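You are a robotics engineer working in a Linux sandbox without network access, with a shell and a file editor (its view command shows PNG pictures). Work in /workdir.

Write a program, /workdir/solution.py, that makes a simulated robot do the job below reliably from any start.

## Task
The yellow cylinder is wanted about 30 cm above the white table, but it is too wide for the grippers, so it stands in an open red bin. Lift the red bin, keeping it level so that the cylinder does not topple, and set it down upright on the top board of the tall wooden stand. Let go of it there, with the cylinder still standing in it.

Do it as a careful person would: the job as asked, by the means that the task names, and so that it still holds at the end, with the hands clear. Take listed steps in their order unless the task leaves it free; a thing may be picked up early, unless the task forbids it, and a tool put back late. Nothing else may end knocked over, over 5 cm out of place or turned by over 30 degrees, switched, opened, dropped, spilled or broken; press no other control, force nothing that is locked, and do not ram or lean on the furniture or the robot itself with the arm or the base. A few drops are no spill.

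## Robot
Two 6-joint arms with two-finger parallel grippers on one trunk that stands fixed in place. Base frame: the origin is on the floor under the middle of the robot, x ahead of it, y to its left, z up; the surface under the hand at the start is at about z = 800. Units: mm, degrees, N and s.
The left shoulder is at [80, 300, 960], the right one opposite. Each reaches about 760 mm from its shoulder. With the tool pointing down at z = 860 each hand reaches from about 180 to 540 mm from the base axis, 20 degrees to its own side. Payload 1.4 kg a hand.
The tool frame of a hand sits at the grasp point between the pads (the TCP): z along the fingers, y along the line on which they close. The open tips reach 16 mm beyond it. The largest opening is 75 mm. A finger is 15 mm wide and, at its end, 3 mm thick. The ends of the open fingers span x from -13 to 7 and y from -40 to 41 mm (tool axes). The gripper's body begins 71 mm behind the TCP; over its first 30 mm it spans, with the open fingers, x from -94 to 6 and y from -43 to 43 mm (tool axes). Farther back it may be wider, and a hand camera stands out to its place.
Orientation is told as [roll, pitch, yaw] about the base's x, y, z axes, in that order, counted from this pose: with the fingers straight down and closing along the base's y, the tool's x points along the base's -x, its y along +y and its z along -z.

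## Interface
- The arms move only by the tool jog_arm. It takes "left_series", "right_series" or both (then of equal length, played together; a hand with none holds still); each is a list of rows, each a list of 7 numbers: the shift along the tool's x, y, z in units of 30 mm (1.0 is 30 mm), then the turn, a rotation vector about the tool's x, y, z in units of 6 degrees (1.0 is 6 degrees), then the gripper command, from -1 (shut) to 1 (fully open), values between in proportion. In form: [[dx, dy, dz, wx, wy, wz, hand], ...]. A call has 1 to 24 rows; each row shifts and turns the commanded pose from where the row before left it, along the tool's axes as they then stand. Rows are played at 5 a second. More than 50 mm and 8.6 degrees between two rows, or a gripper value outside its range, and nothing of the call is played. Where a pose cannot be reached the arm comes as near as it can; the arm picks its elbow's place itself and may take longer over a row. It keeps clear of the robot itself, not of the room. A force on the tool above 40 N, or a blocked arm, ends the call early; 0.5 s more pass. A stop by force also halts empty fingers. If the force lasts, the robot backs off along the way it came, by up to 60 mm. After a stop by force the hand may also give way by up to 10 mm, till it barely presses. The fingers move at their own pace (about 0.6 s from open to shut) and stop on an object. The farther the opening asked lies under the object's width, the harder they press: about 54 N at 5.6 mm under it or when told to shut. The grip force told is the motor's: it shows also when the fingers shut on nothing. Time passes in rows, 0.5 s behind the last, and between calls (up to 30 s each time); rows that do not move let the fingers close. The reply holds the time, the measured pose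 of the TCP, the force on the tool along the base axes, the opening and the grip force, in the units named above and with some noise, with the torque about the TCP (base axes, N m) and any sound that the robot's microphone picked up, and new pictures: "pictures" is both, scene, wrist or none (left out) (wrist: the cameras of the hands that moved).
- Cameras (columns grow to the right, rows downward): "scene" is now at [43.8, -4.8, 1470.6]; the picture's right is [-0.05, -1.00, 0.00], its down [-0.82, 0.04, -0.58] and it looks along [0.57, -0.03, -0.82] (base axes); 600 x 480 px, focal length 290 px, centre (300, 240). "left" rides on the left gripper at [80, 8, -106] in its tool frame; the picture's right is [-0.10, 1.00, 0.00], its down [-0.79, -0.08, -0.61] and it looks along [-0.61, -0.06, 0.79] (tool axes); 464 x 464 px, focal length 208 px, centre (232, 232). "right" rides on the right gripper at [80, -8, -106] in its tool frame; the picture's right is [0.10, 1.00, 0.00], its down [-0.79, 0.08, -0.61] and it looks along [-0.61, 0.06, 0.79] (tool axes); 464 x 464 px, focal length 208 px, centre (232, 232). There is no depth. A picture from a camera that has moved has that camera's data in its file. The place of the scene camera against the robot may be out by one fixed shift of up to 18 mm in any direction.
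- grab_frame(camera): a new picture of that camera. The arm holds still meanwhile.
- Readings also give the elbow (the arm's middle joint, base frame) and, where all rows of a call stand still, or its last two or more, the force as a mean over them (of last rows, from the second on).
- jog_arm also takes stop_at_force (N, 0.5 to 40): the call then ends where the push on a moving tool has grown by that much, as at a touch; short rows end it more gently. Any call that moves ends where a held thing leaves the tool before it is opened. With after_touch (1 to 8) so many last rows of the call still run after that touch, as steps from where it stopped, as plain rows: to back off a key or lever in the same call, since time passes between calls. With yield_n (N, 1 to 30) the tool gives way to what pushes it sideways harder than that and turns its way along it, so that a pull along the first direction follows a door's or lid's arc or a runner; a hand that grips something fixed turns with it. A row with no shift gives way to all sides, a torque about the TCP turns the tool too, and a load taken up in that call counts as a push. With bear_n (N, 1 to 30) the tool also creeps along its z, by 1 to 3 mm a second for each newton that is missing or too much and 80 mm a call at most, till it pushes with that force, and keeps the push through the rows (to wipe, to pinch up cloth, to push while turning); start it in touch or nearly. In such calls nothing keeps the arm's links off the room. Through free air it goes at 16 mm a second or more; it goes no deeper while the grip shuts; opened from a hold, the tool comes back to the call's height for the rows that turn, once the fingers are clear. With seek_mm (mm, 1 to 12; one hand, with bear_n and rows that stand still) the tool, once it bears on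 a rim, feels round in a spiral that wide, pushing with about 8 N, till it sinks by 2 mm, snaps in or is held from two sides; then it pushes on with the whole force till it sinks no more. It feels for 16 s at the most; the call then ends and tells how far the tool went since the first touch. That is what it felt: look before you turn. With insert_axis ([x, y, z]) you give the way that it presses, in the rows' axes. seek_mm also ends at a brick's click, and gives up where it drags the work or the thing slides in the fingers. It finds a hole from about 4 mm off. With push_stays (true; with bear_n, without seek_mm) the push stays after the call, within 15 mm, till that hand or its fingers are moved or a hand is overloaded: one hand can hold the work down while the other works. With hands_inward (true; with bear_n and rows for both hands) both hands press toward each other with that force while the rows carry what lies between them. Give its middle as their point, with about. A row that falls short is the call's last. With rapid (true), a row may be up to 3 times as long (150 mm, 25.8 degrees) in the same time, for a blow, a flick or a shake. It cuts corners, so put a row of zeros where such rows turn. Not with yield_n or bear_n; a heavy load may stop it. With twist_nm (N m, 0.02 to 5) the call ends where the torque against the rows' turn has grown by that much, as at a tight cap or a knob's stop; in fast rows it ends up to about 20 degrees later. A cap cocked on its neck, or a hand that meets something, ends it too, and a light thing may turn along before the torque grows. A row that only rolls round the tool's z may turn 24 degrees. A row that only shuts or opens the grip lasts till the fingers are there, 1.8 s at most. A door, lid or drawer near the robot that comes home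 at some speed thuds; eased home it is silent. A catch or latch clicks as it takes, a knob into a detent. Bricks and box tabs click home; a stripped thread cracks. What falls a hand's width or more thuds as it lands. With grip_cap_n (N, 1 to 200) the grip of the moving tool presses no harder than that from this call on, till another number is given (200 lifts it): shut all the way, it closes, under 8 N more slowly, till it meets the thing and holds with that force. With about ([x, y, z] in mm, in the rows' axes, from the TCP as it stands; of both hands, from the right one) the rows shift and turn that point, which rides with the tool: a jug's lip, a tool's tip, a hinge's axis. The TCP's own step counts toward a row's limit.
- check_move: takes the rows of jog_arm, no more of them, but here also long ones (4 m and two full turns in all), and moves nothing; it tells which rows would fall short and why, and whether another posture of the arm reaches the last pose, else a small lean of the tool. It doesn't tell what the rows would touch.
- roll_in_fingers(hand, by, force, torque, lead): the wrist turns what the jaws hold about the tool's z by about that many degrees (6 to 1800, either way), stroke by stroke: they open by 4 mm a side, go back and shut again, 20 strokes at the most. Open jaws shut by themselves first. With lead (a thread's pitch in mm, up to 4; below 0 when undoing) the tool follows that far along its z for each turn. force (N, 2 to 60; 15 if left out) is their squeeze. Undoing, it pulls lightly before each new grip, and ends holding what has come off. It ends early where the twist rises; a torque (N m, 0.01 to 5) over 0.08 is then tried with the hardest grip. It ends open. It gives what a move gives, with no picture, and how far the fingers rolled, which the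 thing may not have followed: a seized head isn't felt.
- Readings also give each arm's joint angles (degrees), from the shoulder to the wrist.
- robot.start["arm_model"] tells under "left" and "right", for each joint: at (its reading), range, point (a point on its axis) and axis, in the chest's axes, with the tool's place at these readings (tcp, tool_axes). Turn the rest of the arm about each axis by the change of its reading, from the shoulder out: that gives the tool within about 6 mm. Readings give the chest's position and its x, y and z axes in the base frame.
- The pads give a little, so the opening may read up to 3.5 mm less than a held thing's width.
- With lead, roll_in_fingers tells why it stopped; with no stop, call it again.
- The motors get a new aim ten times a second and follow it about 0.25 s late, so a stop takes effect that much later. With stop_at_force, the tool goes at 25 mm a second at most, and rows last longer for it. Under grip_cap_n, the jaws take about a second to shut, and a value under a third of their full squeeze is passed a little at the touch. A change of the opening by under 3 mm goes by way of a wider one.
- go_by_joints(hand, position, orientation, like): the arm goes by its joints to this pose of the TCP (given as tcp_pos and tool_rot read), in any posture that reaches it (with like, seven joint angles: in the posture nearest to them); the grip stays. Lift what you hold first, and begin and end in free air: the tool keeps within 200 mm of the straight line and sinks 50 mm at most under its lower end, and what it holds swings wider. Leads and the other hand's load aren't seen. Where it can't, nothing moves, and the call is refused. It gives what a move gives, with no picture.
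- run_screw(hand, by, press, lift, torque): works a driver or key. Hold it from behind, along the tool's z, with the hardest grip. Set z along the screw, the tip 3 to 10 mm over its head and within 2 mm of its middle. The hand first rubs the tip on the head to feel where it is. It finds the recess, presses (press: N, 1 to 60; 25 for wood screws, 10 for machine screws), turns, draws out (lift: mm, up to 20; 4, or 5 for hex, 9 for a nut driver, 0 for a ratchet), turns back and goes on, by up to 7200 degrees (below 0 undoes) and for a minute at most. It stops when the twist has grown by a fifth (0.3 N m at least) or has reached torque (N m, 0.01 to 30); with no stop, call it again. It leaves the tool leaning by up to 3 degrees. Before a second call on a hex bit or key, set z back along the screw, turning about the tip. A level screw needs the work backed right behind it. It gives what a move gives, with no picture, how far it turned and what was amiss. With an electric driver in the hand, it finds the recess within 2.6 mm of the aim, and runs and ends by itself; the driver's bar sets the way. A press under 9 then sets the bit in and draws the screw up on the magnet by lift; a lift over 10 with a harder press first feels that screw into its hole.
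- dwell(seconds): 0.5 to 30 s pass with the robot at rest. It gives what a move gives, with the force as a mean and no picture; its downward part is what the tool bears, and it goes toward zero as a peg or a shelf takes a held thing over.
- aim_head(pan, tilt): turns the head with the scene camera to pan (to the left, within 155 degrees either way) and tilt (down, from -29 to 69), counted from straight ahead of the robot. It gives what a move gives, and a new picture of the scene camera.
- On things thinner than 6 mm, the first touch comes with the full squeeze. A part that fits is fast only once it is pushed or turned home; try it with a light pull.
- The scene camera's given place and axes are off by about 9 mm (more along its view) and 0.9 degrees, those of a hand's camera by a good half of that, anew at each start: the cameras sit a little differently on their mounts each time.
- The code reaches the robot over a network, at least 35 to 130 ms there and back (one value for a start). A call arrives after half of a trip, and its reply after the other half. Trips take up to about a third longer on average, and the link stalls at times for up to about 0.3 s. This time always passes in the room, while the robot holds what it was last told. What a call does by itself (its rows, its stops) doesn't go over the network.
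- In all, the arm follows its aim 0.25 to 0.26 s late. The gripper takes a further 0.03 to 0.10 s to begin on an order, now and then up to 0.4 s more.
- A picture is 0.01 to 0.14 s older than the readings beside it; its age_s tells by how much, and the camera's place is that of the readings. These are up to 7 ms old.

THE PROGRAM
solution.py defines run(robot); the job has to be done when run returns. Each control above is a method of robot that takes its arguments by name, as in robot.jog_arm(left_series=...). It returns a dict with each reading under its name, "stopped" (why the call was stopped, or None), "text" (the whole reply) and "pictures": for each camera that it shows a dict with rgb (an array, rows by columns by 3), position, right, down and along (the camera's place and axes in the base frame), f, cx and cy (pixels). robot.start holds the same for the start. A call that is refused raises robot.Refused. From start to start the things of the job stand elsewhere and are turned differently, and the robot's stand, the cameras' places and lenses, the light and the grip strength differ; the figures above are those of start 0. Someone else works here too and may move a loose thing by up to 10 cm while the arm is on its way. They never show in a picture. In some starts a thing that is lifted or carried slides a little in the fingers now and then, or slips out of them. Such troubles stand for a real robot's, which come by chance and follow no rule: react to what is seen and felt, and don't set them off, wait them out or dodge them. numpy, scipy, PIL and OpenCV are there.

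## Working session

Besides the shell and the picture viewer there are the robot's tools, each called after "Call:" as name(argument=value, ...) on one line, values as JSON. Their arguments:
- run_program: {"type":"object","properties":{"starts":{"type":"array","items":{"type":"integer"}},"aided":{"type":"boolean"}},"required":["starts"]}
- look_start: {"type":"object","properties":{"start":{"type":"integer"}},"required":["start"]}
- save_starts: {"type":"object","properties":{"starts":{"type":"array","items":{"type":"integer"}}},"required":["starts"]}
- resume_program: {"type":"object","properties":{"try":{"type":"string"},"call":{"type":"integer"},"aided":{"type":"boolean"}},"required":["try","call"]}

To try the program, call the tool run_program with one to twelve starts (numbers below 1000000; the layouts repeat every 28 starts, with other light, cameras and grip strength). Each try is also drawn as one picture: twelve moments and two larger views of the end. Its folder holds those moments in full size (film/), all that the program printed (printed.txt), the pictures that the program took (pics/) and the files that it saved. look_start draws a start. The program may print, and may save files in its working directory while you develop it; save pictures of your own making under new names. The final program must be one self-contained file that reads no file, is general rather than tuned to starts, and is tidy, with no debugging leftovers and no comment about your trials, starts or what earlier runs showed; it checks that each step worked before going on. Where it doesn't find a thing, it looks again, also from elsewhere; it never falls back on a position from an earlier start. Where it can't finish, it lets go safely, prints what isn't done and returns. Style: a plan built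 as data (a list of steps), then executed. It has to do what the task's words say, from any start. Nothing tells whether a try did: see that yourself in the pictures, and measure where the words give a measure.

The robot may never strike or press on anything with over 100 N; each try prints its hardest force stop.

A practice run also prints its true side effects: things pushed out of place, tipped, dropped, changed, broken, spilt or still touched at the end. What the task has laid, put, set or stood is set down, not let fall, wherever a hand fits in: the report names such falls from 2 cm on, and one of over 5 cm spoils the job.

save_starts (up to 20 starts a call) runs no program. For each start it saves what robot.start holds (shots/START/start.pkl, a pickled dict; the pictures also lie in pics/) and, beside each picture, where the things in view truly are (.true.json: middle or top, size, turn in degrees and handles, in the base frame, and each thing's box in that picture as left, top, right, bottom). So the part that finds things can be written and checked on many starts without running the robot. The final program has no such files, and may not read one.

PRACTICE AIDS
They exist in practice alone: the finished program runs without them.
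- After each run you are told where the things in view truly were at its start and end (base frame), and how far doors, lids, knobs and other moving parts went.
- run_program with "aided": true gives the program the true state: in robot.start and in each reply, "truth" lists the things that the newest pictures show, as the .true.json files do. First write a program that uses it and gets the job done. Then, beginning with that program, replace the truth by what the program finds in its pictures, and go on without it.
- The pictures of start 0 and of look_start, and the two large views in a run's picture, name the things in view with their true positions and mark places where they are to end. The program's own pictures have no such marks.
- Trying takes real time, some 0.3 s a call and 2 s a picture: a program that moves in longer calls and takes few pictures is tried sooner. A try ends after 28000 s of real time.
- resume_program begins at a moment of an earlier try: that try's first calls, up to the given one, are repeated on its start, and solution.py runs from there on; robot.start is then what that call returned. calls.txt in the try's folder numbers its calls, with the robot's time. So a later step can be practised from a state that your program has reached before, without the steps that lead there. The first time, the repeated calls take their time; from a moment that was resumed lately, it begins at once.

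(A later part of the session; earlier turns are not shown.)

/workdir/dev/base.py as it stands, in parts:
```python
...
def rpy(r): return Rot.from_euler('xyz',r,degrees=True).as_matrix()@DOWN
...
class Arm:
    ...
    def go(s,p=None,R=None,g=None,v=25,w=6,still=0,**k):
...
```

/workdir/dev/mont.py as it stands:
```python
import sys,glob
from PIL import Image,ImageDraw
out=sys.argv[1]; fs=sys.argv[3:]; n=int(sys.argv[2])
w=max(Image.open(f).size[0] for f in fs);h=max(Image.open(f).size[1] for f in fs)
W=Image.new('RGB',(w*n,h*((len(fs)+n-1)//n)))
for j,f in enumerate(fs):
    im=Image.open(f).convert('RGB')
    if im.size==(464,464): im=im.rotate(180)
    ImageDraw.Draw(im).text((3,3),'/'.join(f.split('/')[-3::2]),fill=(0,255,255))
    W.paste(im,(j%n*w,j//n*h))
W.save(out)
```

Call:
run_program(starts=[0])

```text
start 0: the program ran to its end; ended at 2 s after 48 calls; force stops 0; side effects: none; picture: runs/004_start0/film.png
truly, at the start (base frame, mm): parts bin middle [450.0, 91.0, 862.0], turned -90.0 degrees; top of the tall wooden stand top [520.0, -209.0, 1100.0], turned -90.0 degrees; green octagonal prism middle [500.0, 361.0, 870.0], turned -90.0 degrees; tall wooden stand middle [520.0, -209.0, 950.0], turned -90.0 degrees; yellow cylinder middle [450.0, 91.0, 900.0], turned -90.0 degrees
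truly, at the end (base frame, mm): parts bin middle [450.0, 91.0, 862.0], turned -90.0 degrees; top of the tall wooden stand top [520.0, -209.0, 1100.0], turned -90.0 degrees; green octagonal prism middle [500.0, 361.0, 870.0], turned -90.0 degrees; tall wooden stand middle [520.0, -209.0, 950.0], turned -90.0 degrees; yellow cylinder middle [450.0, 91.0, 900.0], turned -90.0 degrees
 body; short by 8.0 mm and 0.0 degrees; no clear posture reaches th
60 300 0 880 : row 17, 18, 19, 20, 21, 22, 23, 24 (row 17: the arm would meet the robot's body; short by 8.0 mm and 0.0 degrees; no clear posture reaches th
60 320 0 880 : row 17, 18, 19, 20, 21, 22, 23, 24 (row 17: the arm would meet the robot's body; short by 6.0 mm and 0.0 degrees; no clear posture reaches th
60 340 0 None 
60 360 0 None 
75 200 0 920 : row 13, 14, 15, 16, 17, 18, 19, 20, 21, 22, 23, 24 (row 13: the arm would meet the robot's body; short by 6.0 mm and 0.0 degrees; no clear po
75 230 0 920 : row 13, 14, 15, 16, 17, 18, 19, 20, 21, 22, 23, 24 (row 13: the arm would meet the robot's body; short by 6.0 mm and 0.0 degrees; no clear po
75 260 0 920 : row 13, 14, 15, 16, 17, 18, 19, 20, 21, 22, 23, 24 (row 13: the arm would meet the robot's body; short by 6.0 mm and 0.0 degrees; no clear po
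75 280 0 920 : row 13, 14, 15, 16, 17, 18, 19, 20, 21, 22, 23, 24 (row 13: the arm would meet the robot's body; short by 6.0 mm and 0.0 degrees; no clear po
75 300 0 920 : row 13, 14, 15, 16, 17, 18, 19, 20, 21, 22, 23, 24 (row 13: the arm would meet the robot's body; short by 6.0 mm and 0.0 degrees; another pos
75 320 0 None 
75 340 0 None 
75 360 0 None 
90 200 0 1030 : row 2, 3, 4, 5, 6, 7, 8, 9, 10, 11, 12, 13, 14, 15, 16, 17, 18, 19, 20, 21, 22, 23, 24 (row 2: joint 5 at its end (1 is at the shoulder); sho
90 230 0 1030 : row 2, 3, 4, 5, 6, 7, 8, 9, 10, 11, 12, 13, 14, 15, 16, 17, 18, 19, 20, 21, 22, 23, 24 (row 2: joint 5 at its end (1 is at the shoulder); sho
90 260 0 950 : row 10, 11, 12, 13, 14, 15, 16, 17, 18, 19, 20, 21, 22, 23, 24 (row 10: the arm would meet the robot's body; short by 11.0 mm and 0.0 degrees
90 280 0 950 : row 10, 11, 12, 13, 14, 15, 16, 17, 18, 19, 20, 21, 22, 23, 24 (row 10: the arm would meet the robot's body; short by 11.0 mm and 0.0 degrees
90 300 0 930 : row 12, 13, 14, 15, 16, 17, 18, 19, 20, 21, 22, 23, 24 (row 12: the arm would meet the robot's body; short by 11.0 mm and 0.0 degrees; no cle
90 320 0 850 : row 20, 21, 22, 23, 24 (row 20: joint 4 at its end (1 is at the shoulder); short by 11.0 mm and 1.0 degrees; no clear posture reaches the las
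90 340 0 850 : row 20, 21, 22, 23, 24 (row 20: joint 4 at its end (1 is at the shoulder); short by 11.0 mm and 1.0 degrees; no clear posture reaches the las
90 360 0 850 : row 20, 21, 22, 23, 24 (row 20: joint 4 at its end (1 is at the shoulder); short by 11.0 mm and 1.0 degrees; no clear posture reaches the las
```

View /workdir/pics/a.png

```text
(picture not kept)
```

```bash
cd /workdir; cut -c1-130 runs/004*/printed.txt
```

```text
0 200 0 None 
0 230 0 1020 : row 3 (row 3: joint 4 at its end (1 is at the shoulder); short by 5.0 mm and 0.0 degrees; another posture of the ar
0 260 0 1020 : row 3 (row 3: joint 4 at its end (1 is at the shoulder); short by 12.0 mm and 0.0 degrees; another posture of the a
0 280 0 1020 : row 3, 4 (row 3: joint 4 at its end (1 is at the shoulder); short by 19.0 mm and 0.0 degrees; another posture of th
0 300 0 1030 : row 2, 3, 4, 5 (row 2: joint 4 at its end (1 is at the shoulder); short by 22.0 mm and 0.0 degrees; another posture
0 320 0 1030 : row 2, 3, 4, 5, 6 (row 2: joint 4 at its end (1 is at the shoulder); short by 64.0 mm and 0.0 degrees; another post
0 340 0 1030 : row 2, 3, 4, 5, 6, 7 (row 2: joint 4 at its end (1 is at the shoulder); short by 104.0 mm and 0.0 degrees; another 
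0 360 0 1030 : row 2, 3, 4, 5, 6, 7, 8, 9 (row 2: joint 4 at its end (1 is at the shoulder); short by 143.0 mm and 0.0 degrees; an
30 200 0 810 : row 24 (row 24: the arm would meet the robot's body; short by 4.0 mm and 0.0 degrees; no clear posture reaches the 
30 230 0 810 : row 24 (row 24: the arm would meet the robot's body; short by 4.0 mm and 0.0 degrees; no clear posture reaches the 
30 260 0 810 : row 24 (row 24: the arm would meet the robot's body; short by 4.0 mm and 0.0 degrees; no clear posture reaches the 
30 280 0 810 : row 24 (row 24: the arm would meet the robot's body; short by 4.0 mm and 0.0 degrees; no clear posture reaches the 
30 300 0 None 
30 320 0 None 
30 340 0 None 
30 360 0 None 
45 200 0 840 : row 21, 22, 23, 24 (row 21: the arm would meet the robot's body; short by 9.0 mm and 0.0 degrees; no clear posture 
45 230 0 840 : row 21, 22, 23, 24 (row 21: the arm would meet the robot's body; short by 9.0 mm and 0.0 degrees; no clear posture 
45 260 0 840 : row 21, 22, 23, 24 (row 21: the arm would meet the robot's body; short by 9.0 mm and 0.0 degrees; no clear posture 
45 280 0 840 : row 21, 22, 23, 24 (row 21: the arm would meet the robot's body; short by 8.0 mm and 0.0 degrees; no clear posture 
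45 300 0 840 : row 21, 22, 23, 24 (row 21: the arm would meet the robot's body; short by 8.0 mm and 0.0 degrees; no clear posture 
45 320 0 840 : row 21, 22, 23, 24 (row 21: the arm would meet the robot's body; short by 6.0 mm and 0.0 degrees; no clear posture 
45 340 0 None 
45 360 0 None 
60 200 0 880 : row 17, 18, 19, 20, 21, 22, 23, 24 (row 17: the arm would meet the robot's body; short by 8.0 mm and 0.0 degrees; n
60 230 0 880 : row 17, 18, 19, 20, 21, 22, 23, 24 (row 17: the arm would meet the robot's body; short by 8.0 mm and 0.0 degrees; n
60 260 0 880 : row 17, 18, 19, 20, 21, 22, 23, 24 (row 17: the arm would meet the robot's body; short by 8.0 mm and 0.0 degrees; n
60 280 0 880 : row 17, 18, 19, 20, 21, 22, 23, 24 (row 17: the arm would meet the robot's body; short by 8.0 mm and 0.0 degrees; n
60 300 0 880 : row 17, 18, 19, 20, 21, 22, 23, 24 (row 17: the arm would meet the robot's body; short by 8.0 mm and 0.0 degrees; n
60 320 0 880 : row 17, 18, 19, 20, 21, 22, 23, 24 (row 17: the arm would meet the robot's body; short by 6.0 mm and 0.0 degrees; n
60 340 0 None 
60 360 0 None 
75 200 0 920 : row 13, 14, 15, 16, 17, 18, 19, 20, 21, 22, 23, 24 (row 13: the arm would meet the robot's body; short by 6.0 mm an
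75 230 0 920 : row 13, 14, 15, 16, 17, 18, 19, 20, 21, 22, 23, 24 (row 13: the arm would meet the robot's body; short by 6.0 mm an
75 260 0 920 : row 13, 14, 15, 16, 17, 18, 19, 20, 21, 22, 23, 24 (row 13: the arm would meet the robot's body; short by 6.0 mm an
75 280 0 920 : row 13, 14, 15, 16, 17, 18, 19, 20, 21, 22, 23, 24 (row 13: the arm would meet the robot's body; short by 6.0 mm an
75 300 0 920 : row 13, 14, 15, 16, 17, 18, 19, 20, 21, 22, 23, 24 (row 13: the arm would meet the robot's body; short by 6.0 mm an
75 320 0 None 
75 340 0 None 
75 360 0 None 
90 200 0 1030 : row 2, 3, 4, 5, 6, 7, 8, 9, 10, 11, 12, 13, 14, 15, 16, 17, 18, 19, 20, 21, 22, 23, 24 (row 2: joint 5 at its end 
90 230 0 1030 : row 2, 3, 4, 5, 6, 7, 8, 9, 10, 11, 12, 13, 14, 15, 16, 17, 18, 19, 20, 21, 22, 23, 24 (row 2: joint 5 at its end 
90 260 0 950 : row 10, 11, 12, 13, 14, 15, 16, 17, 18, 19, 20, 21, 22, 23, 24 (row 10: the arm would meet the robot's body; short 
90 280 0 950 : row 10, 11, 12, 13, 14, 15, 16, 17, 18, 19, 20, 21, 22, 23, 24 (row 10: the arm would meet the robot's body; short 
90 300 0 930 : row 12, 13, 14, 15, 16, 17, 18, 19, 20, 21, 22, 23, 24 (row 12: the arm would meet the robot's body; short by 11.0 
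90 320 0 850 : row 20, 21, 22, 23, 24 (row 20: joint 4 at its end (1 is at the shoulder); short by 11.0 mm and 1.0 degrees; no cle
90 340 0 850 : row 20, 21, 22, 23, 24 (row 20: joint 4 at its end (1 is at the shoulder); short by 11.0 mm and 1.0 degrees; no cle
90 360 0 850 : row 20, 21, 22, 23, 24 (row 20: joint 4 at its end (1 is at the shoulder); short by 11.0 mm and 1.0 degrees; no cle
```

```bash
cd /workdir; cat dev/base.py > solution.py; cat >> solution.py <<'E'
def tr(robot):
    d={x['name']:x for x in robot.grab_frame(camera='scene')['truth']}
    print('   TRUE',[(n[:6],d[n]['centre'],d[n]['yaw'],d[n]['tilt'],d[n]['foot_top_z']) for n in('parts bin','yellow cylinder') if n in d])
    return d['parts bin']
def run(robot):
    R=Arm(robot,'right');L=Arm(robot,'left')
    robot.aim_head(pan=5,tilt=45)
    R.go([380,-300,960]);
    R.go([370,-200,980],rpy([0,-50,10]))
    for th,gx,gz in[(60,-55,97),(70,-45,105),(75,-95,100),(45,-50,95)]:
        b=tr(robot);yaw=b['yaw']+90;Z=Rot.from_euler('z',yaw,degrees=True).as_matrix()
        g=np.array([*b['centre'][:2],800])+Z@[gx,-72,gz];Q=rpy([0,-th,yaw])
        print('====',th,gx,gz)
        R.go(g-90*Q[:,2],Q,g=.4,pictures='wrist')
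        R.go(g,v=10,pictures='wrist')
        R.go(g=-1,still=3,pictures='wrist');tr(robot)
        R.go(g+[0,0,60],v=8,pictures='wrist');tr(robot)
        robot.dwell(seconds=10);tr(robot)
        R.go(g,v=8)
        R.go(g=.4,still=2)
        R.go(g-90*Q[:,2],v=15)
    tr(robot)
E
```

```text
(no output)
```

Call:
run_program(starts=[4], aided=true)

```text
start 4: the program ran to its end; ended at 107 s after 52 calls; force stops 0; side effects: none; picture: runs/005_start4/film.png
truly, at the start (base frame, mm): parts bin middle [549.0, 80.0, 862.0], turned -90.0 degrees; top of the tall wooden stand top [619.0, -220.0, 1100.0], turned -90.0 degrees; green octagonal prism middle [599.0, 350.0, 870.0], turned -90.0 degrees; tall wooden stand middle [619.0, -220.0, 950.0], turned -90.0 degrees; yellow cylinder middle [549.0, 80.0, 900.0], turned -90.0 degrees
truly, at the end (base frame, mm): parts bin middle [568.0, 98.0, 862.0], turned -76.0 degrees; top of the tall wooden stand top [619.0, -220.0, 1100.0], turned -90.0 degrees; yellow cylinder middle [564.0, 97.0, 900.0], turned -75.0 degrees; green octagonal prism middle [599.0, 350.0, 870.0], turned -90.0 degrees; tall wooden stand middle [619.0, -220.0, 950.0], turned -90.0 degrees
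UE [('parts ', [566.0, 96.0, 865.0], -78.0, 2, [800.0, 929.0]), ('yellow', [563.0, 96.0, 902.0], -77.0, 2, [805.0, 999.0])]
t 64.5 right cmd [484.6   7.  960. ] err [ -5.6  -3.8 -26.8] [-2.2  3.   0.2] F [0.3, 0.5, -5.9] [0.17, -0.11, -0.06] gap 5.8 54.1 None
   TRUE [('parts ', [556.0, 88.0, 878.0], -77.0, 7, [799.0, 957.0]), ('yellow', [556.0, 91.0, 915.0], -76.0, 7, [813.0, 1018.0])]
   TRUE [('parts ', [556.0, 88.0, 878.0], -77.0, 8, [799.0, 958.0]), ('yellow', [556.0, 91.0, 916.0], -76.0, 8, [813.0, 1019.0])]
t 77.7 right cmd [484.6   7.  900. ] err [1.4 3.8 8.7] [ 1.5 -0.6  0.2] F [0.3, 0.5, 2.1] [0.09, -0.19, 0.02] gap 5.8 54.0 None
t 79.4 right cmd [484.6   7.  900. ] err [-0.3  1.6  5.5] [ 0.8 -0.6  0.1] F [-0.3, -1.3, 2.8] [0.02, 0.01, 0.01] gap 52.4 0.1 None
t 81.2 right cmd [398.   -0.6 923.3] err [ 2.2  0.9 -2. ] [-0.1  0.1  0.2] F [2.5, 5.0, -2.4] [0.02, 0.01, 0.04] gap 52.4 0.1 None
   TRUE [('parts ', [567.0, 98.0, 862.0], -77.0, 0, [800.0, 925.0]), ('yellow', [564.0, 97.0, 900.0], -76.0, 0, [804.0, 996.0])]
==== 45 -50 95
t 83.2 right cmd [472.5   2.3 958.6] err [-2.9  0.9  3.3] [ 0.6 -0.6 -0. ] F [-3.0, -2.2, -0.9] [0.04, -0.11, -0.07] gap 52.4 0.2 None
t 85.8 right cmd [534.5  16.6 895. ] err [0.4 2.6 9.7] [ 1.1 -1.2 -0.2] F [-4.3, -3.0, 1.1] [0.03, -0.05, -0.09] gap 52.4 0.1 None
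t 87.5 right cmd [534.5  16.6 895. ] err [0.3 5.1 7.4] [ 2.1 -0.6 -0.6] F [-2.3, -0.8, -0.3] [0.34, 0.22, -0.05] gap 2.8 54.0 None
   TRUE [('parts ', [567.0, 100.0, 863.0], -76.0, 1, [800.0, 927.0]), ('yellow', [566.0, 98.0, 901.0], -71.0, 1, [804.0, 998.0])]
t 89.9 right cmd [534.5  16.6 955. ] err [-13.2  -7.2 -25.1] [-2.8  4.2  0.3] F [-4.6, -4.5, -5.3] [-0.02, 0.0, -0.02] gap 2.8 53.2 None
   TRUE [('parts ', [548.0, 84.0, 880.0], -75.0, 8, [799.0, 961.0]), ('yellow', [550.0, 86.0, 917.0], -70.0, 8, [814.0, 1020.0])]
   TRUE [('parts ', [549.0, 84.0, 880.0], -75.0, 8, [799.0, 961.0]), ('yellow', [551.0, 86.0, 917.0], -70.0, 8, [814.0, 1021.0])]
t 103.1 right cmd [534.5  16.6 895. ] err [ 1.7  4.  10.4] [ 1.2 -0.7  0.1] F [0.3, 0.8, 1.5] [0.18, 0.03, 0.06] gap 2.8 54.5 None
t 104.8 right cmd [534.5  16.6 895. ] err [ 1.8  3.8 10.3] [ 1.3 -0.6  0. ] F [0.0, 1.3, 2.1] [0.05, -0.01, 0.01] gap 52.9 0.1 None
t 106.8 right cmd [472.5   2.3 958.6] err [ 2.8  1.1 -3.2] [0.2 0.  0.3] F [4.8, 3.9, 0.6] [0.03, -0.02, 0.07] gap 53.0 0.1 None
   TRUE [('parts ', [568.0, 98.0, 862.0], -76.0, 0, [800.0, 925.0]), ('yellow', [564.0, 97.0, 900.0], -75.0, 0, [804.0, 996.0])]
```

```bash
cd /workdir; cat runs/005*/printed.txt;  python dev/mont.py pics/a.png 4 $(ls runs/005*/pics/*_right.png | tail -n +2)
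```

```text
t 2.8 right cmd [ 380. -300.  960.] err [-1.8 -1.9 -5.3] [-0.   0.9 -0. ] F [-3.4, 0.0, -2.8] [0.01, -0.04, -0.05] gap 75.1 0.1 None
t 5.2 right cmd [ 370. -200.  980.] err [ 1.9 -0.1  0.2] [-0.1  0.4  0.1] F [3.9, -0.6, 2.2] [-0.03, 0.12, 0.08] gap 75.1 0.1 None
   TRUE [('parts ', [549.0, 80.0, 862.0], -90.0, 0, [800.0, 925.0]), ('yellow', [549.0, 80.0, 900.0], -90.0, 0, [804.0, 996.0])]
==== 60 -55 97
t 7.8 right cmd [416.1   8.  942. ] err [-0.1 -2.6  3. ] [ 0.3 -0.   0.1] F [-4.0, -7.1, -1.6] [0.03, -0.02, 0.07] gap 53.1 0.0 None
t 10.3 right cmd [494.   8. 897.] err [-3.4  0.3  4. ] [ 0.1 -0.2 -0.1] F [-4.3, -2.4, 1.1] [0.0, 0.02, -0.04] gap 53.1 0.0 None
t 12.1 right cmd [494.   8. 897.] err [0.6 4.  6. ] [ 2.1 -0.8 -0.3] F [-1.9, -1.3, 1.3] [0.2, 0.19, 0.0] gap 3.1 53.8 None
   TRUE [('parts ', [558.0, 83.0, 864.0], -88.0, 1, [800.0, 927.0]), ('yellow', [556.0, 83.0, 901.0], -88.0, 1, [804.0, 998.0])]
t 14.5 right cmd [494.   8. 957.] err [ -7.   -3.7 -28.3] [-2.3  3.2  0.1] F [-0.2, -0.3, -4.5] [0.1, -0.11, -0.04] gap 2.9 53.9 None
   TRUE [('parts ', [546.0, 72.0, 877.0], -87.0, 7, [799.0, 956.0]), ('yellow', [547.0, 74.0, 915.0], -87.0, 7, [812.0, 1017.0])]
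   TRUE [('parts ', [546.0, 71.0, 878.0], -87.0, 7, [799.0, 957.0]), ('yellow', [547.0, 74.0, 915.0], -87.0, 7, [812.0, 1018.0])]
t 27.7 right cmd [494.   8. 897.] err [2.  4.8 9.3] [ 1.4 -0.7  0.2] F [-0.9, -1.4, 2.6] [0.14, -0.26, 0.12] gap 2.9 53.5 None
t 29.3 right cmd [494.   8. 897.] err [2.5 4.3 9. ] [ 1.2 -0.7  0.3] F [0.5, -0.3, 1.5] [0.08, -0.01, -0.01] gap 52.8 0.2 None
t 31.2 right cmd [416.1   8.  942. ] err [ 2.8  2.5 -2.5] [-0.2  0.3  0.4] F [4.7, 4.4, -0.6] [0.09, 0.0, 0.08] gap 52.8 0.0 None
   TRUE [('parts ', [559.0, 83.0, 862.0], -87.0, 0, [800.0, 925.0]), ('yellow', [558.0, 82.0, 900.0], -87.0, 0, [804.0, 996.0])]
==== 70 -45 105
t 32.5 right cmd [433.4   4.3 935.8] err [-1.1  3.5  1.4] [0.4 0.1 0.4] F [1.0, 4.5, -0.1] [-0.02, 0.07, -0.05] gap 52.8 0.0 None
t 35.1 right cmd [517.8   8.7 905. ] err [-2.9  0.7  4.5] [0.1 0.  0.1] F [-5.1, -2.6, 1.1] [0.01, 0.0, -0.03] gap 52.8 0.5 None
t 37.0 right cmd [517.8   8.7 905. ] err [0.1 5.3 9.2] [ 2.1 -0.6  0.1] F [-3.8, -2.9, 2.5] [0.27, 0.38, -0.06] gap 2.7 53.8 None
   TRUE [('parts ', [572.0, 89.0, 864.0], -85.0, 1, [800.0, 928.0]), ('yellow', [570.0, 88.0, 902.0], -84.0, 1, [805.0, 999.0])]
t 39.3 right cmd [517.8   8.7 965. ] err [ -7.   -2.5 -27.4] [-1.8  2.8  0.3] F [0.2, 0.7, -7.1] [0.17, -0.19, -0.07] gap 2.7 53.7 None
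   TRUE [('parts ', [561.0, 78.0, 877.0], -84.0, 7, [799.0, 954.0]), ('yellow', [561.0, 80.0, 914.0], -84.0, 7, [812.0, 1016.0])]
   TRUE [('parts ', [561.0, 77.0, 877.0], -84.0, 7, [799.0, 955.0]), ('yellow', [561.0, 80.0, 914.0], -84.0, 7, [812.0, 1017.0])]
t 52.5 right cmd [517.8   8.7 905. ] err [-0.   4.7 10.4] [ 1.7 -0.7  0.3] F [-0.9, -0.8, 4.0] [0.15, 0.31, 0.06] gap 2.7 53.9 None
t 54.6 right cmd [517.8   8.7 905. ] err [-0.4  5.9 10.8] [ 2.1 -0.6  0.3] F [-0.1, 0.7, 0.3] [0.06, 0.03, 0.01] gap 52.6 0.1 None
t 56.6 right cmd [433.4   4.3 935.8] err [ 3.3  1.2 -2.4] [-0.1  0.1  0.2] F [4.0, 3.5, -1.0] [0.07, -0.02, 0.08] gap 52.6 0.0 None
   TRUE [('parts ', [573.0, 87.0, 862.0], -85.0, 0, [800.0, 925.0]), ('yellow', [571.0, 86.0, 900.0], -84.0, 0, [804.0, 996.0])]
==== 75 -95 100
t 57.8 right cmd [398.   -0.6 923.3] err [ 1.4  0.4 -5.3] [-0.2  0.8  0. ] F [2.8, 3.9, -1.0] [-0.03, 0.08, 0.07] gap 52.6 0.0 None
t 60.3 right cmd [484.6   7.  900. ] err [-3.6 -0.9  1.5] [ 0.2  0.2 -0.1] F [-4.1, -2.3, 1.2] [-0.05, 0.04, -0.04] gap 52.6 0.1 None
t 62.1 right cmd [484.6   7.  900. ] err [-0.9  1.8  6. ] [ 2.5 -0.5 -0.6] F [-2.6, -1.2, 0.3] [0.33, -0.23, -0.03] gap 5.7 53.9 None
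   TRUE [('parts ', [566.0, 96.0, 865.0], -78.0, 2, [800.0, 929.0]), ('yellow', [563.0, 96.0, 902.0], -77.0, 2, [805.0, 999.0])]
t 64.5 right cmd [484.6   7.  960. ] err [ -5.6  -3.8 -26.8] [-2.2  3.   0.2] F [0.3, 0.5, -5.9] [0.17, -0.11, -0.06] gap 5.8 54.1 None
   TRUE [('parts ', [556.0, 88.0, 878.0], -77.0, 7, [799.0, 957.0]), ('yellow', [556.0, 91.0, 915.0], -76.0, 7, [813.0, 1018.0])]
   TRUE [('parts ', [556.0, 88.0, 878.0], -77.0, 8, [799.0, 958.0]), ('yellow', [556.0, 91.0, 916.0], -76.0, 8, [813.0, 1019.0])]
t 77.7 right cmd [484.6   7.  900. ] err [1.4 3.8 8.7] [ 1.5 -0.6  0.2] F [0.3, 0.5, 2.1] [0.09, -0.19, 0.02] gap 5.8 54.0 None
t 79.4 right cmd [484.6   7.  900. ] err [-0.3  1.6  5.5] [ 0.8 -0.6  0.1] F [-0.3, -1.3, 2.8] [0.02, 0.01, 0.01] gap 52.4 0.1 None
t 81.2 right cmd [398.   -0.6 923.3] err [ 2.2  0.9 -2. ] [-0.1  0.1  0.2] F [2.5, 5.0, -2.4] [0.02, 0.01, 0.04] gap 52.4 0.1 None
   TRUE [('parts ', [567.0, 98.0, 862.0], -77.0, 0, [800.0, 925.0]), ('yellow', [564.0, 97.0, 900.0], -76.0, 0, [804.0, 996.0])]
==== 45 -50 95
t 83.2 right cmd [472.5   2.3 958.6] err [-2.9  0.9  3.3] [ 0.6 -0.6 -0. ] F [-3.0, -2.2, -0.9] [0.04, -0.11, -0.07] gap 52.4 0.2 None
t 85.8 right cmd [534.5  16.6 895. ] err [0.4 2.6 9.7] [ 1.1 -1.2 -0.2] F [-4.3, -3.0, 1.1] [0.03, -0.05, -0.09] gap 52.4 0.1 None
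t 87.5 right cmd [534.5  16.6 895. ] err [0.3 5.1 7.4] [ 2.1 -0.6 -0.6] F [-2.3, -0.8, -0.3] [0.34, 0.22, -0.05] gap 2.8 54.0 None
   TRUE [('parts ', [567.0, 100.0, 863.0], -76.0, 1, [800.0, 927.0]), ('yellow', [566.0, 98.0, 901.0], -71.0, 1, [804.0, 998.0])]
t 89.9 right cmd [534.5  16.6 955. ] err [-13.2  -7.2 -25.1] [-2.8  4.2  0.3] F [-4.6, -4.5, -5.3] [-0.02, 0.0, -0.02] gap 2.8 53.2 None
   TRUE [('parts ', [548.0, 84.0, 880.0], -75.0, 8, [799.0, 961.0]), ('yellow', [550.0, 86.0, 917.0], -70.0, 8, [814.0, 1020.0])]
   TRUE [('parts ', [549.0, 84.0, 880.0], -75.0, 8, [799.0, 961.0]), ('yellow', [551.0, 86.0, 917.0], -70.0, 8, [814.0, 1021.0])]
t 103.1 right cmd [534.5  16.6 895. ] err [ 1.7  4.  10.4] [ 1.2 -0.7  0.1] F [0.3, 0.8, 1.5] [0.18, 0.03, 0.06] gap 2.8 54.5 None
t 104.8 right cmd [534.5  16.6 895. ] err [ 1.8  3.8 10.3] [ 1.3 -0.6  0. ] F [0.0, 1.3, 2.1] [0.05, -0.01, 0.01] gap 52.9 0.1 None
t 106.8 right cmd [472.5   2.3 958.6] err [ 2.8  1.1 -3.2] [0.2 0.  0.3] F [4.8, 3.9, 0.6] [0.03, -0.02, 0.07] gap 53.0 0.1 None
   TRUE [('parts ', [568.0, 98.0, 862.0], -76.0, 0, [800.0, 925.0]), ('yellow', [564.0, 97.0, 900.0], -75.0, 0, [804.0, 996.0])]
```

View /workdir/pics/a.png

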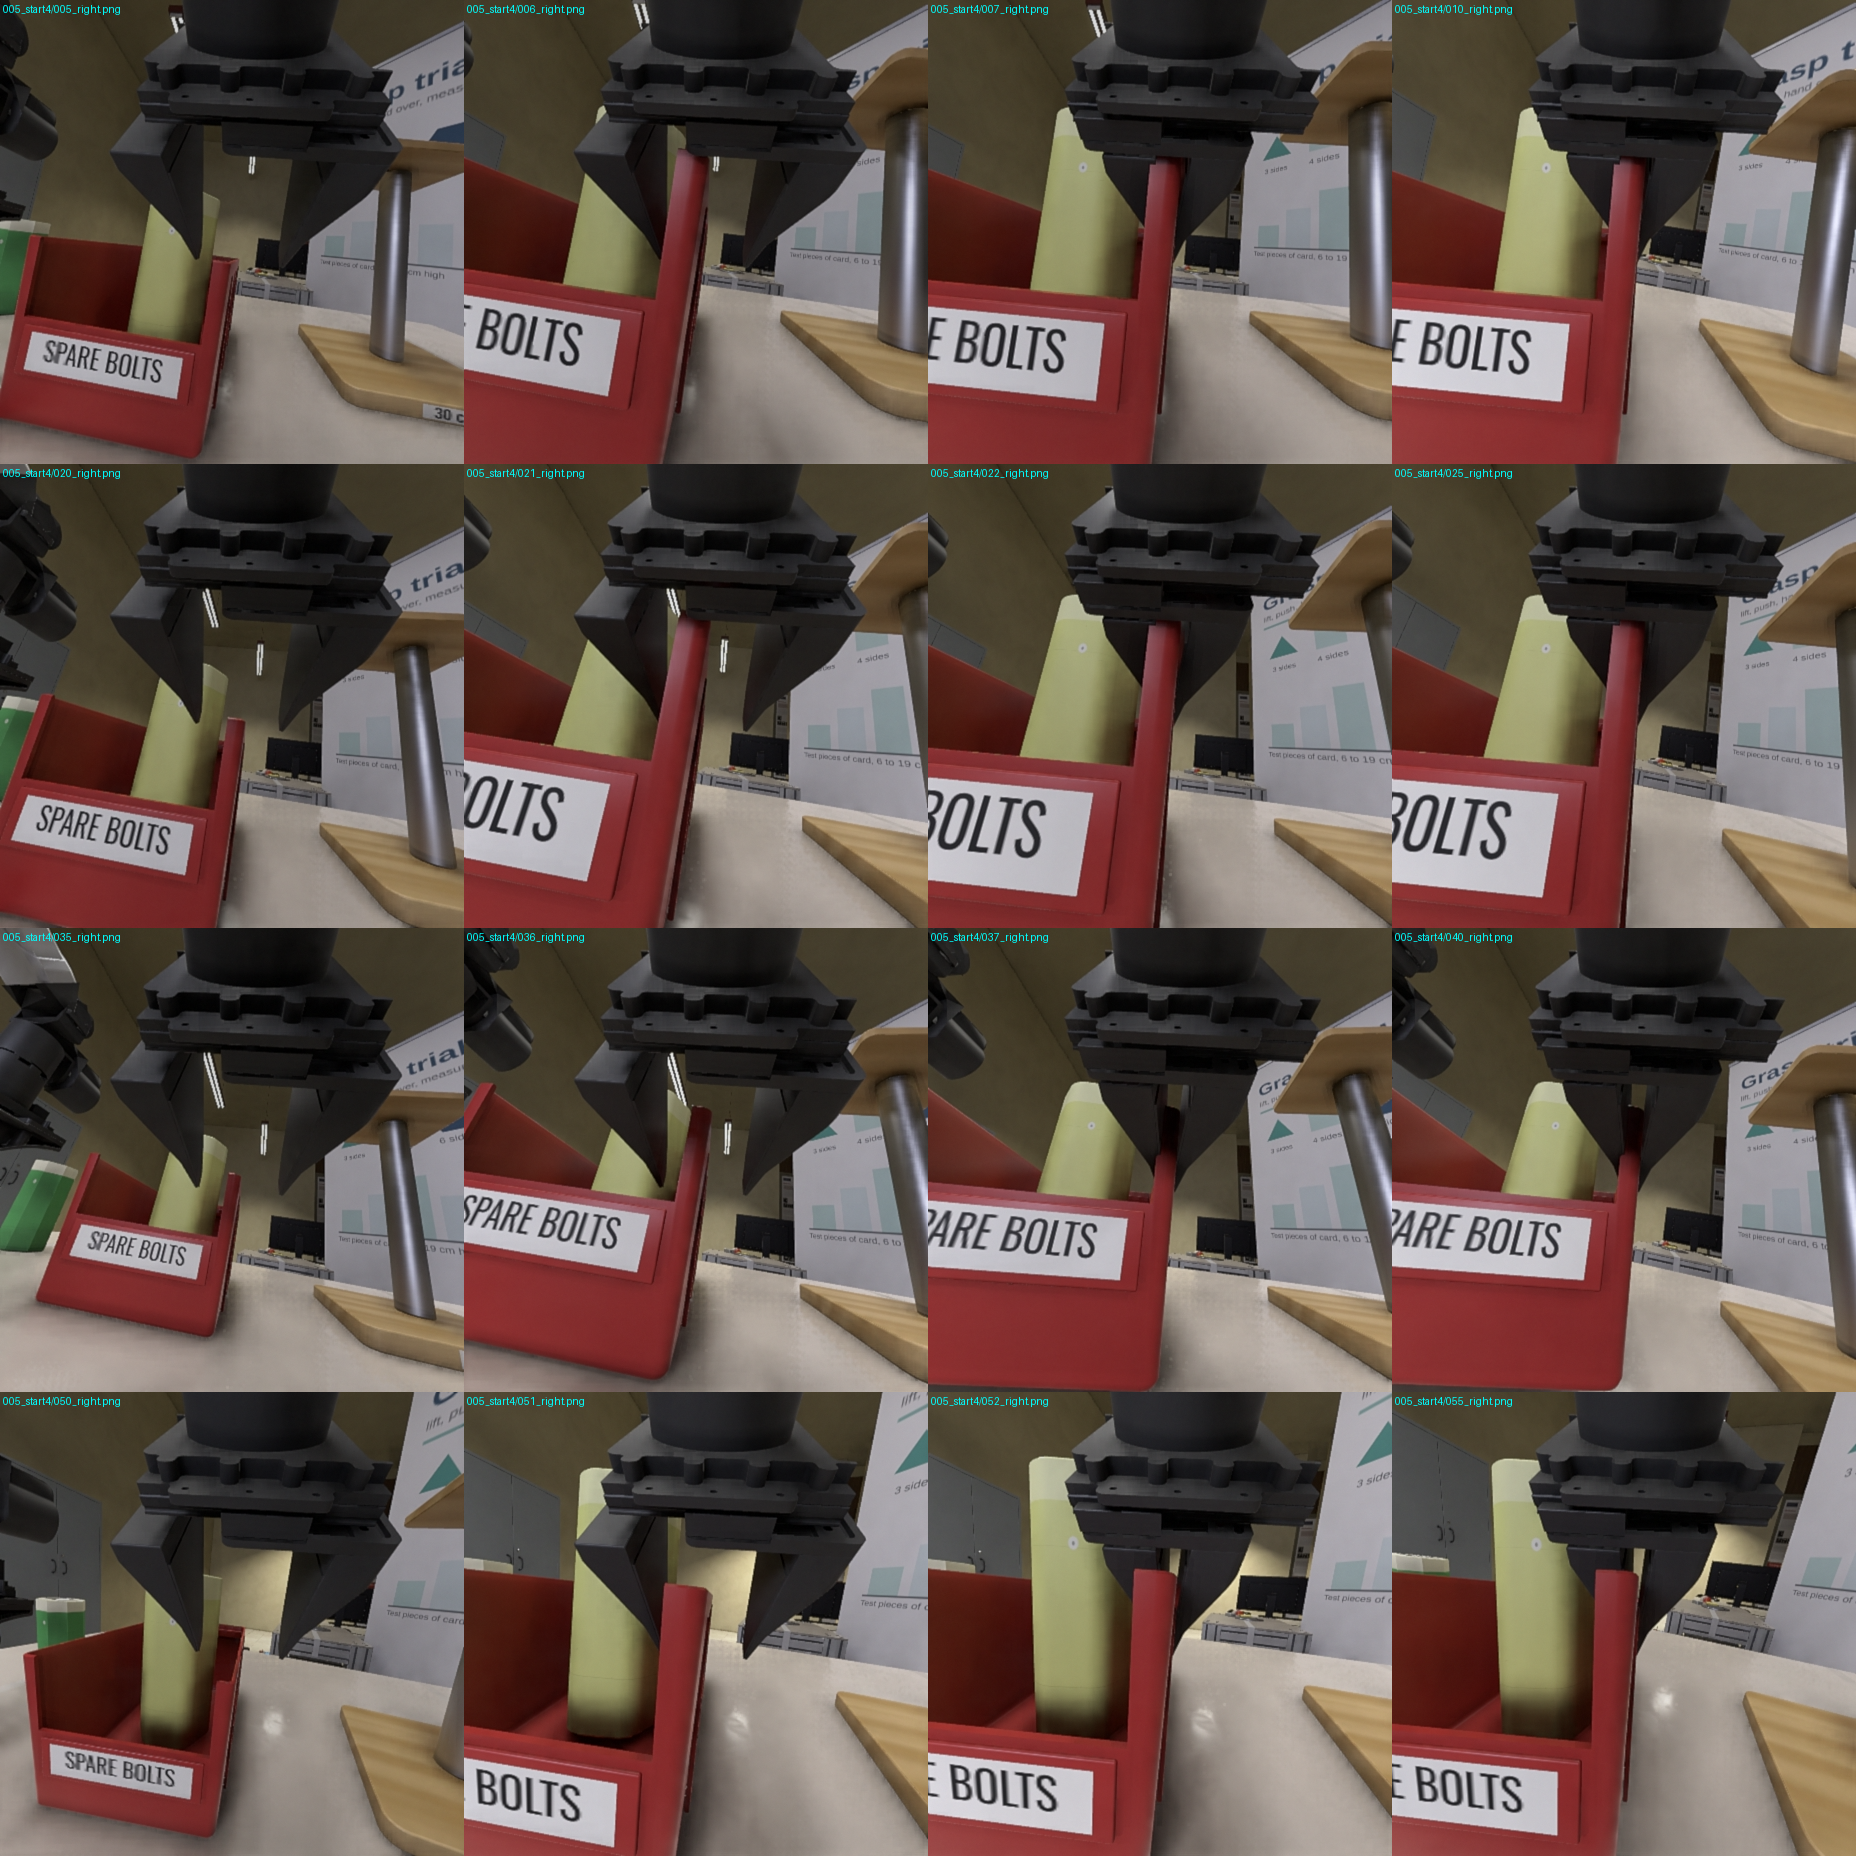

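```bash
cd /workdir; python -c "
import json,pickle,numpy as np
for i in range(40):
    t=[]
    for c in ('scene','left','right'): t+=json.load(open(f'shots/{i}/pics/000_{c}.true.json'))['things']
    d={x['name']:x for x in t}
    if 'upper clamp knob' in d: print(i,d['upper clamp knob']['centre'],d['tall wooden stand']['centre'])
s=pickle.load(open('shots/0/start.pkl','rb'))
for i in range(6):
    s=pickle.load(open(f'shots/{i}/start.pkl','rb'));print(s['head pan, tilt'],s['pictures']['scene']['position'])
from PIL import Image
W=Image.new('RGB',(1800,1200))
for j,i in enumerate([0,5,3,12,8,2]):
    t={x['name']:x for x in json.load(open(f'shots/{i}/pics/000_scene.true.json'))['things']}
    b=t['tall wooden stand']['box']; cx=(b[0]+b[2])//2; cy=(b[1]+b[3])//2
    W.paste(Image.open(f'shots/{i}/pics/000_scene.png').crop((cx-100,cy-100,cx+100,cy+100)).resize((600,600),Image.BICUBIC),(j%3*600,j//3*600))
W.resize((1350,900)).save('pics/z.png')
"
```

```text
6 [389.0, -645.0, 1109.0] [570.0, -243.0, 950.0]
25 [439.0, -645.0, 1109.0] [620.0, -298.0, 950.0]
28 [339.0, -645.0, 1109.0] [520.0, -209.0, 950.0]
34 [389.0, -645.0, 1109.0] [570.0, -243.0, 950.0]
[-3.1, 54.9] [  43.8   -4.8 1470.6]
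[7.8, 57.8] [  38.8   11.6 1466.2]
[-17.6, 62.0] [  29.1  -23.9 1460.1]
[26.9, 39.0] [  51.8   49.5 1498.4]
[-15.0, 44.2] [  54.5  -27.  1488.8]
[-22.5, 51.3] [  41.8  -36.3 1476.4]
```

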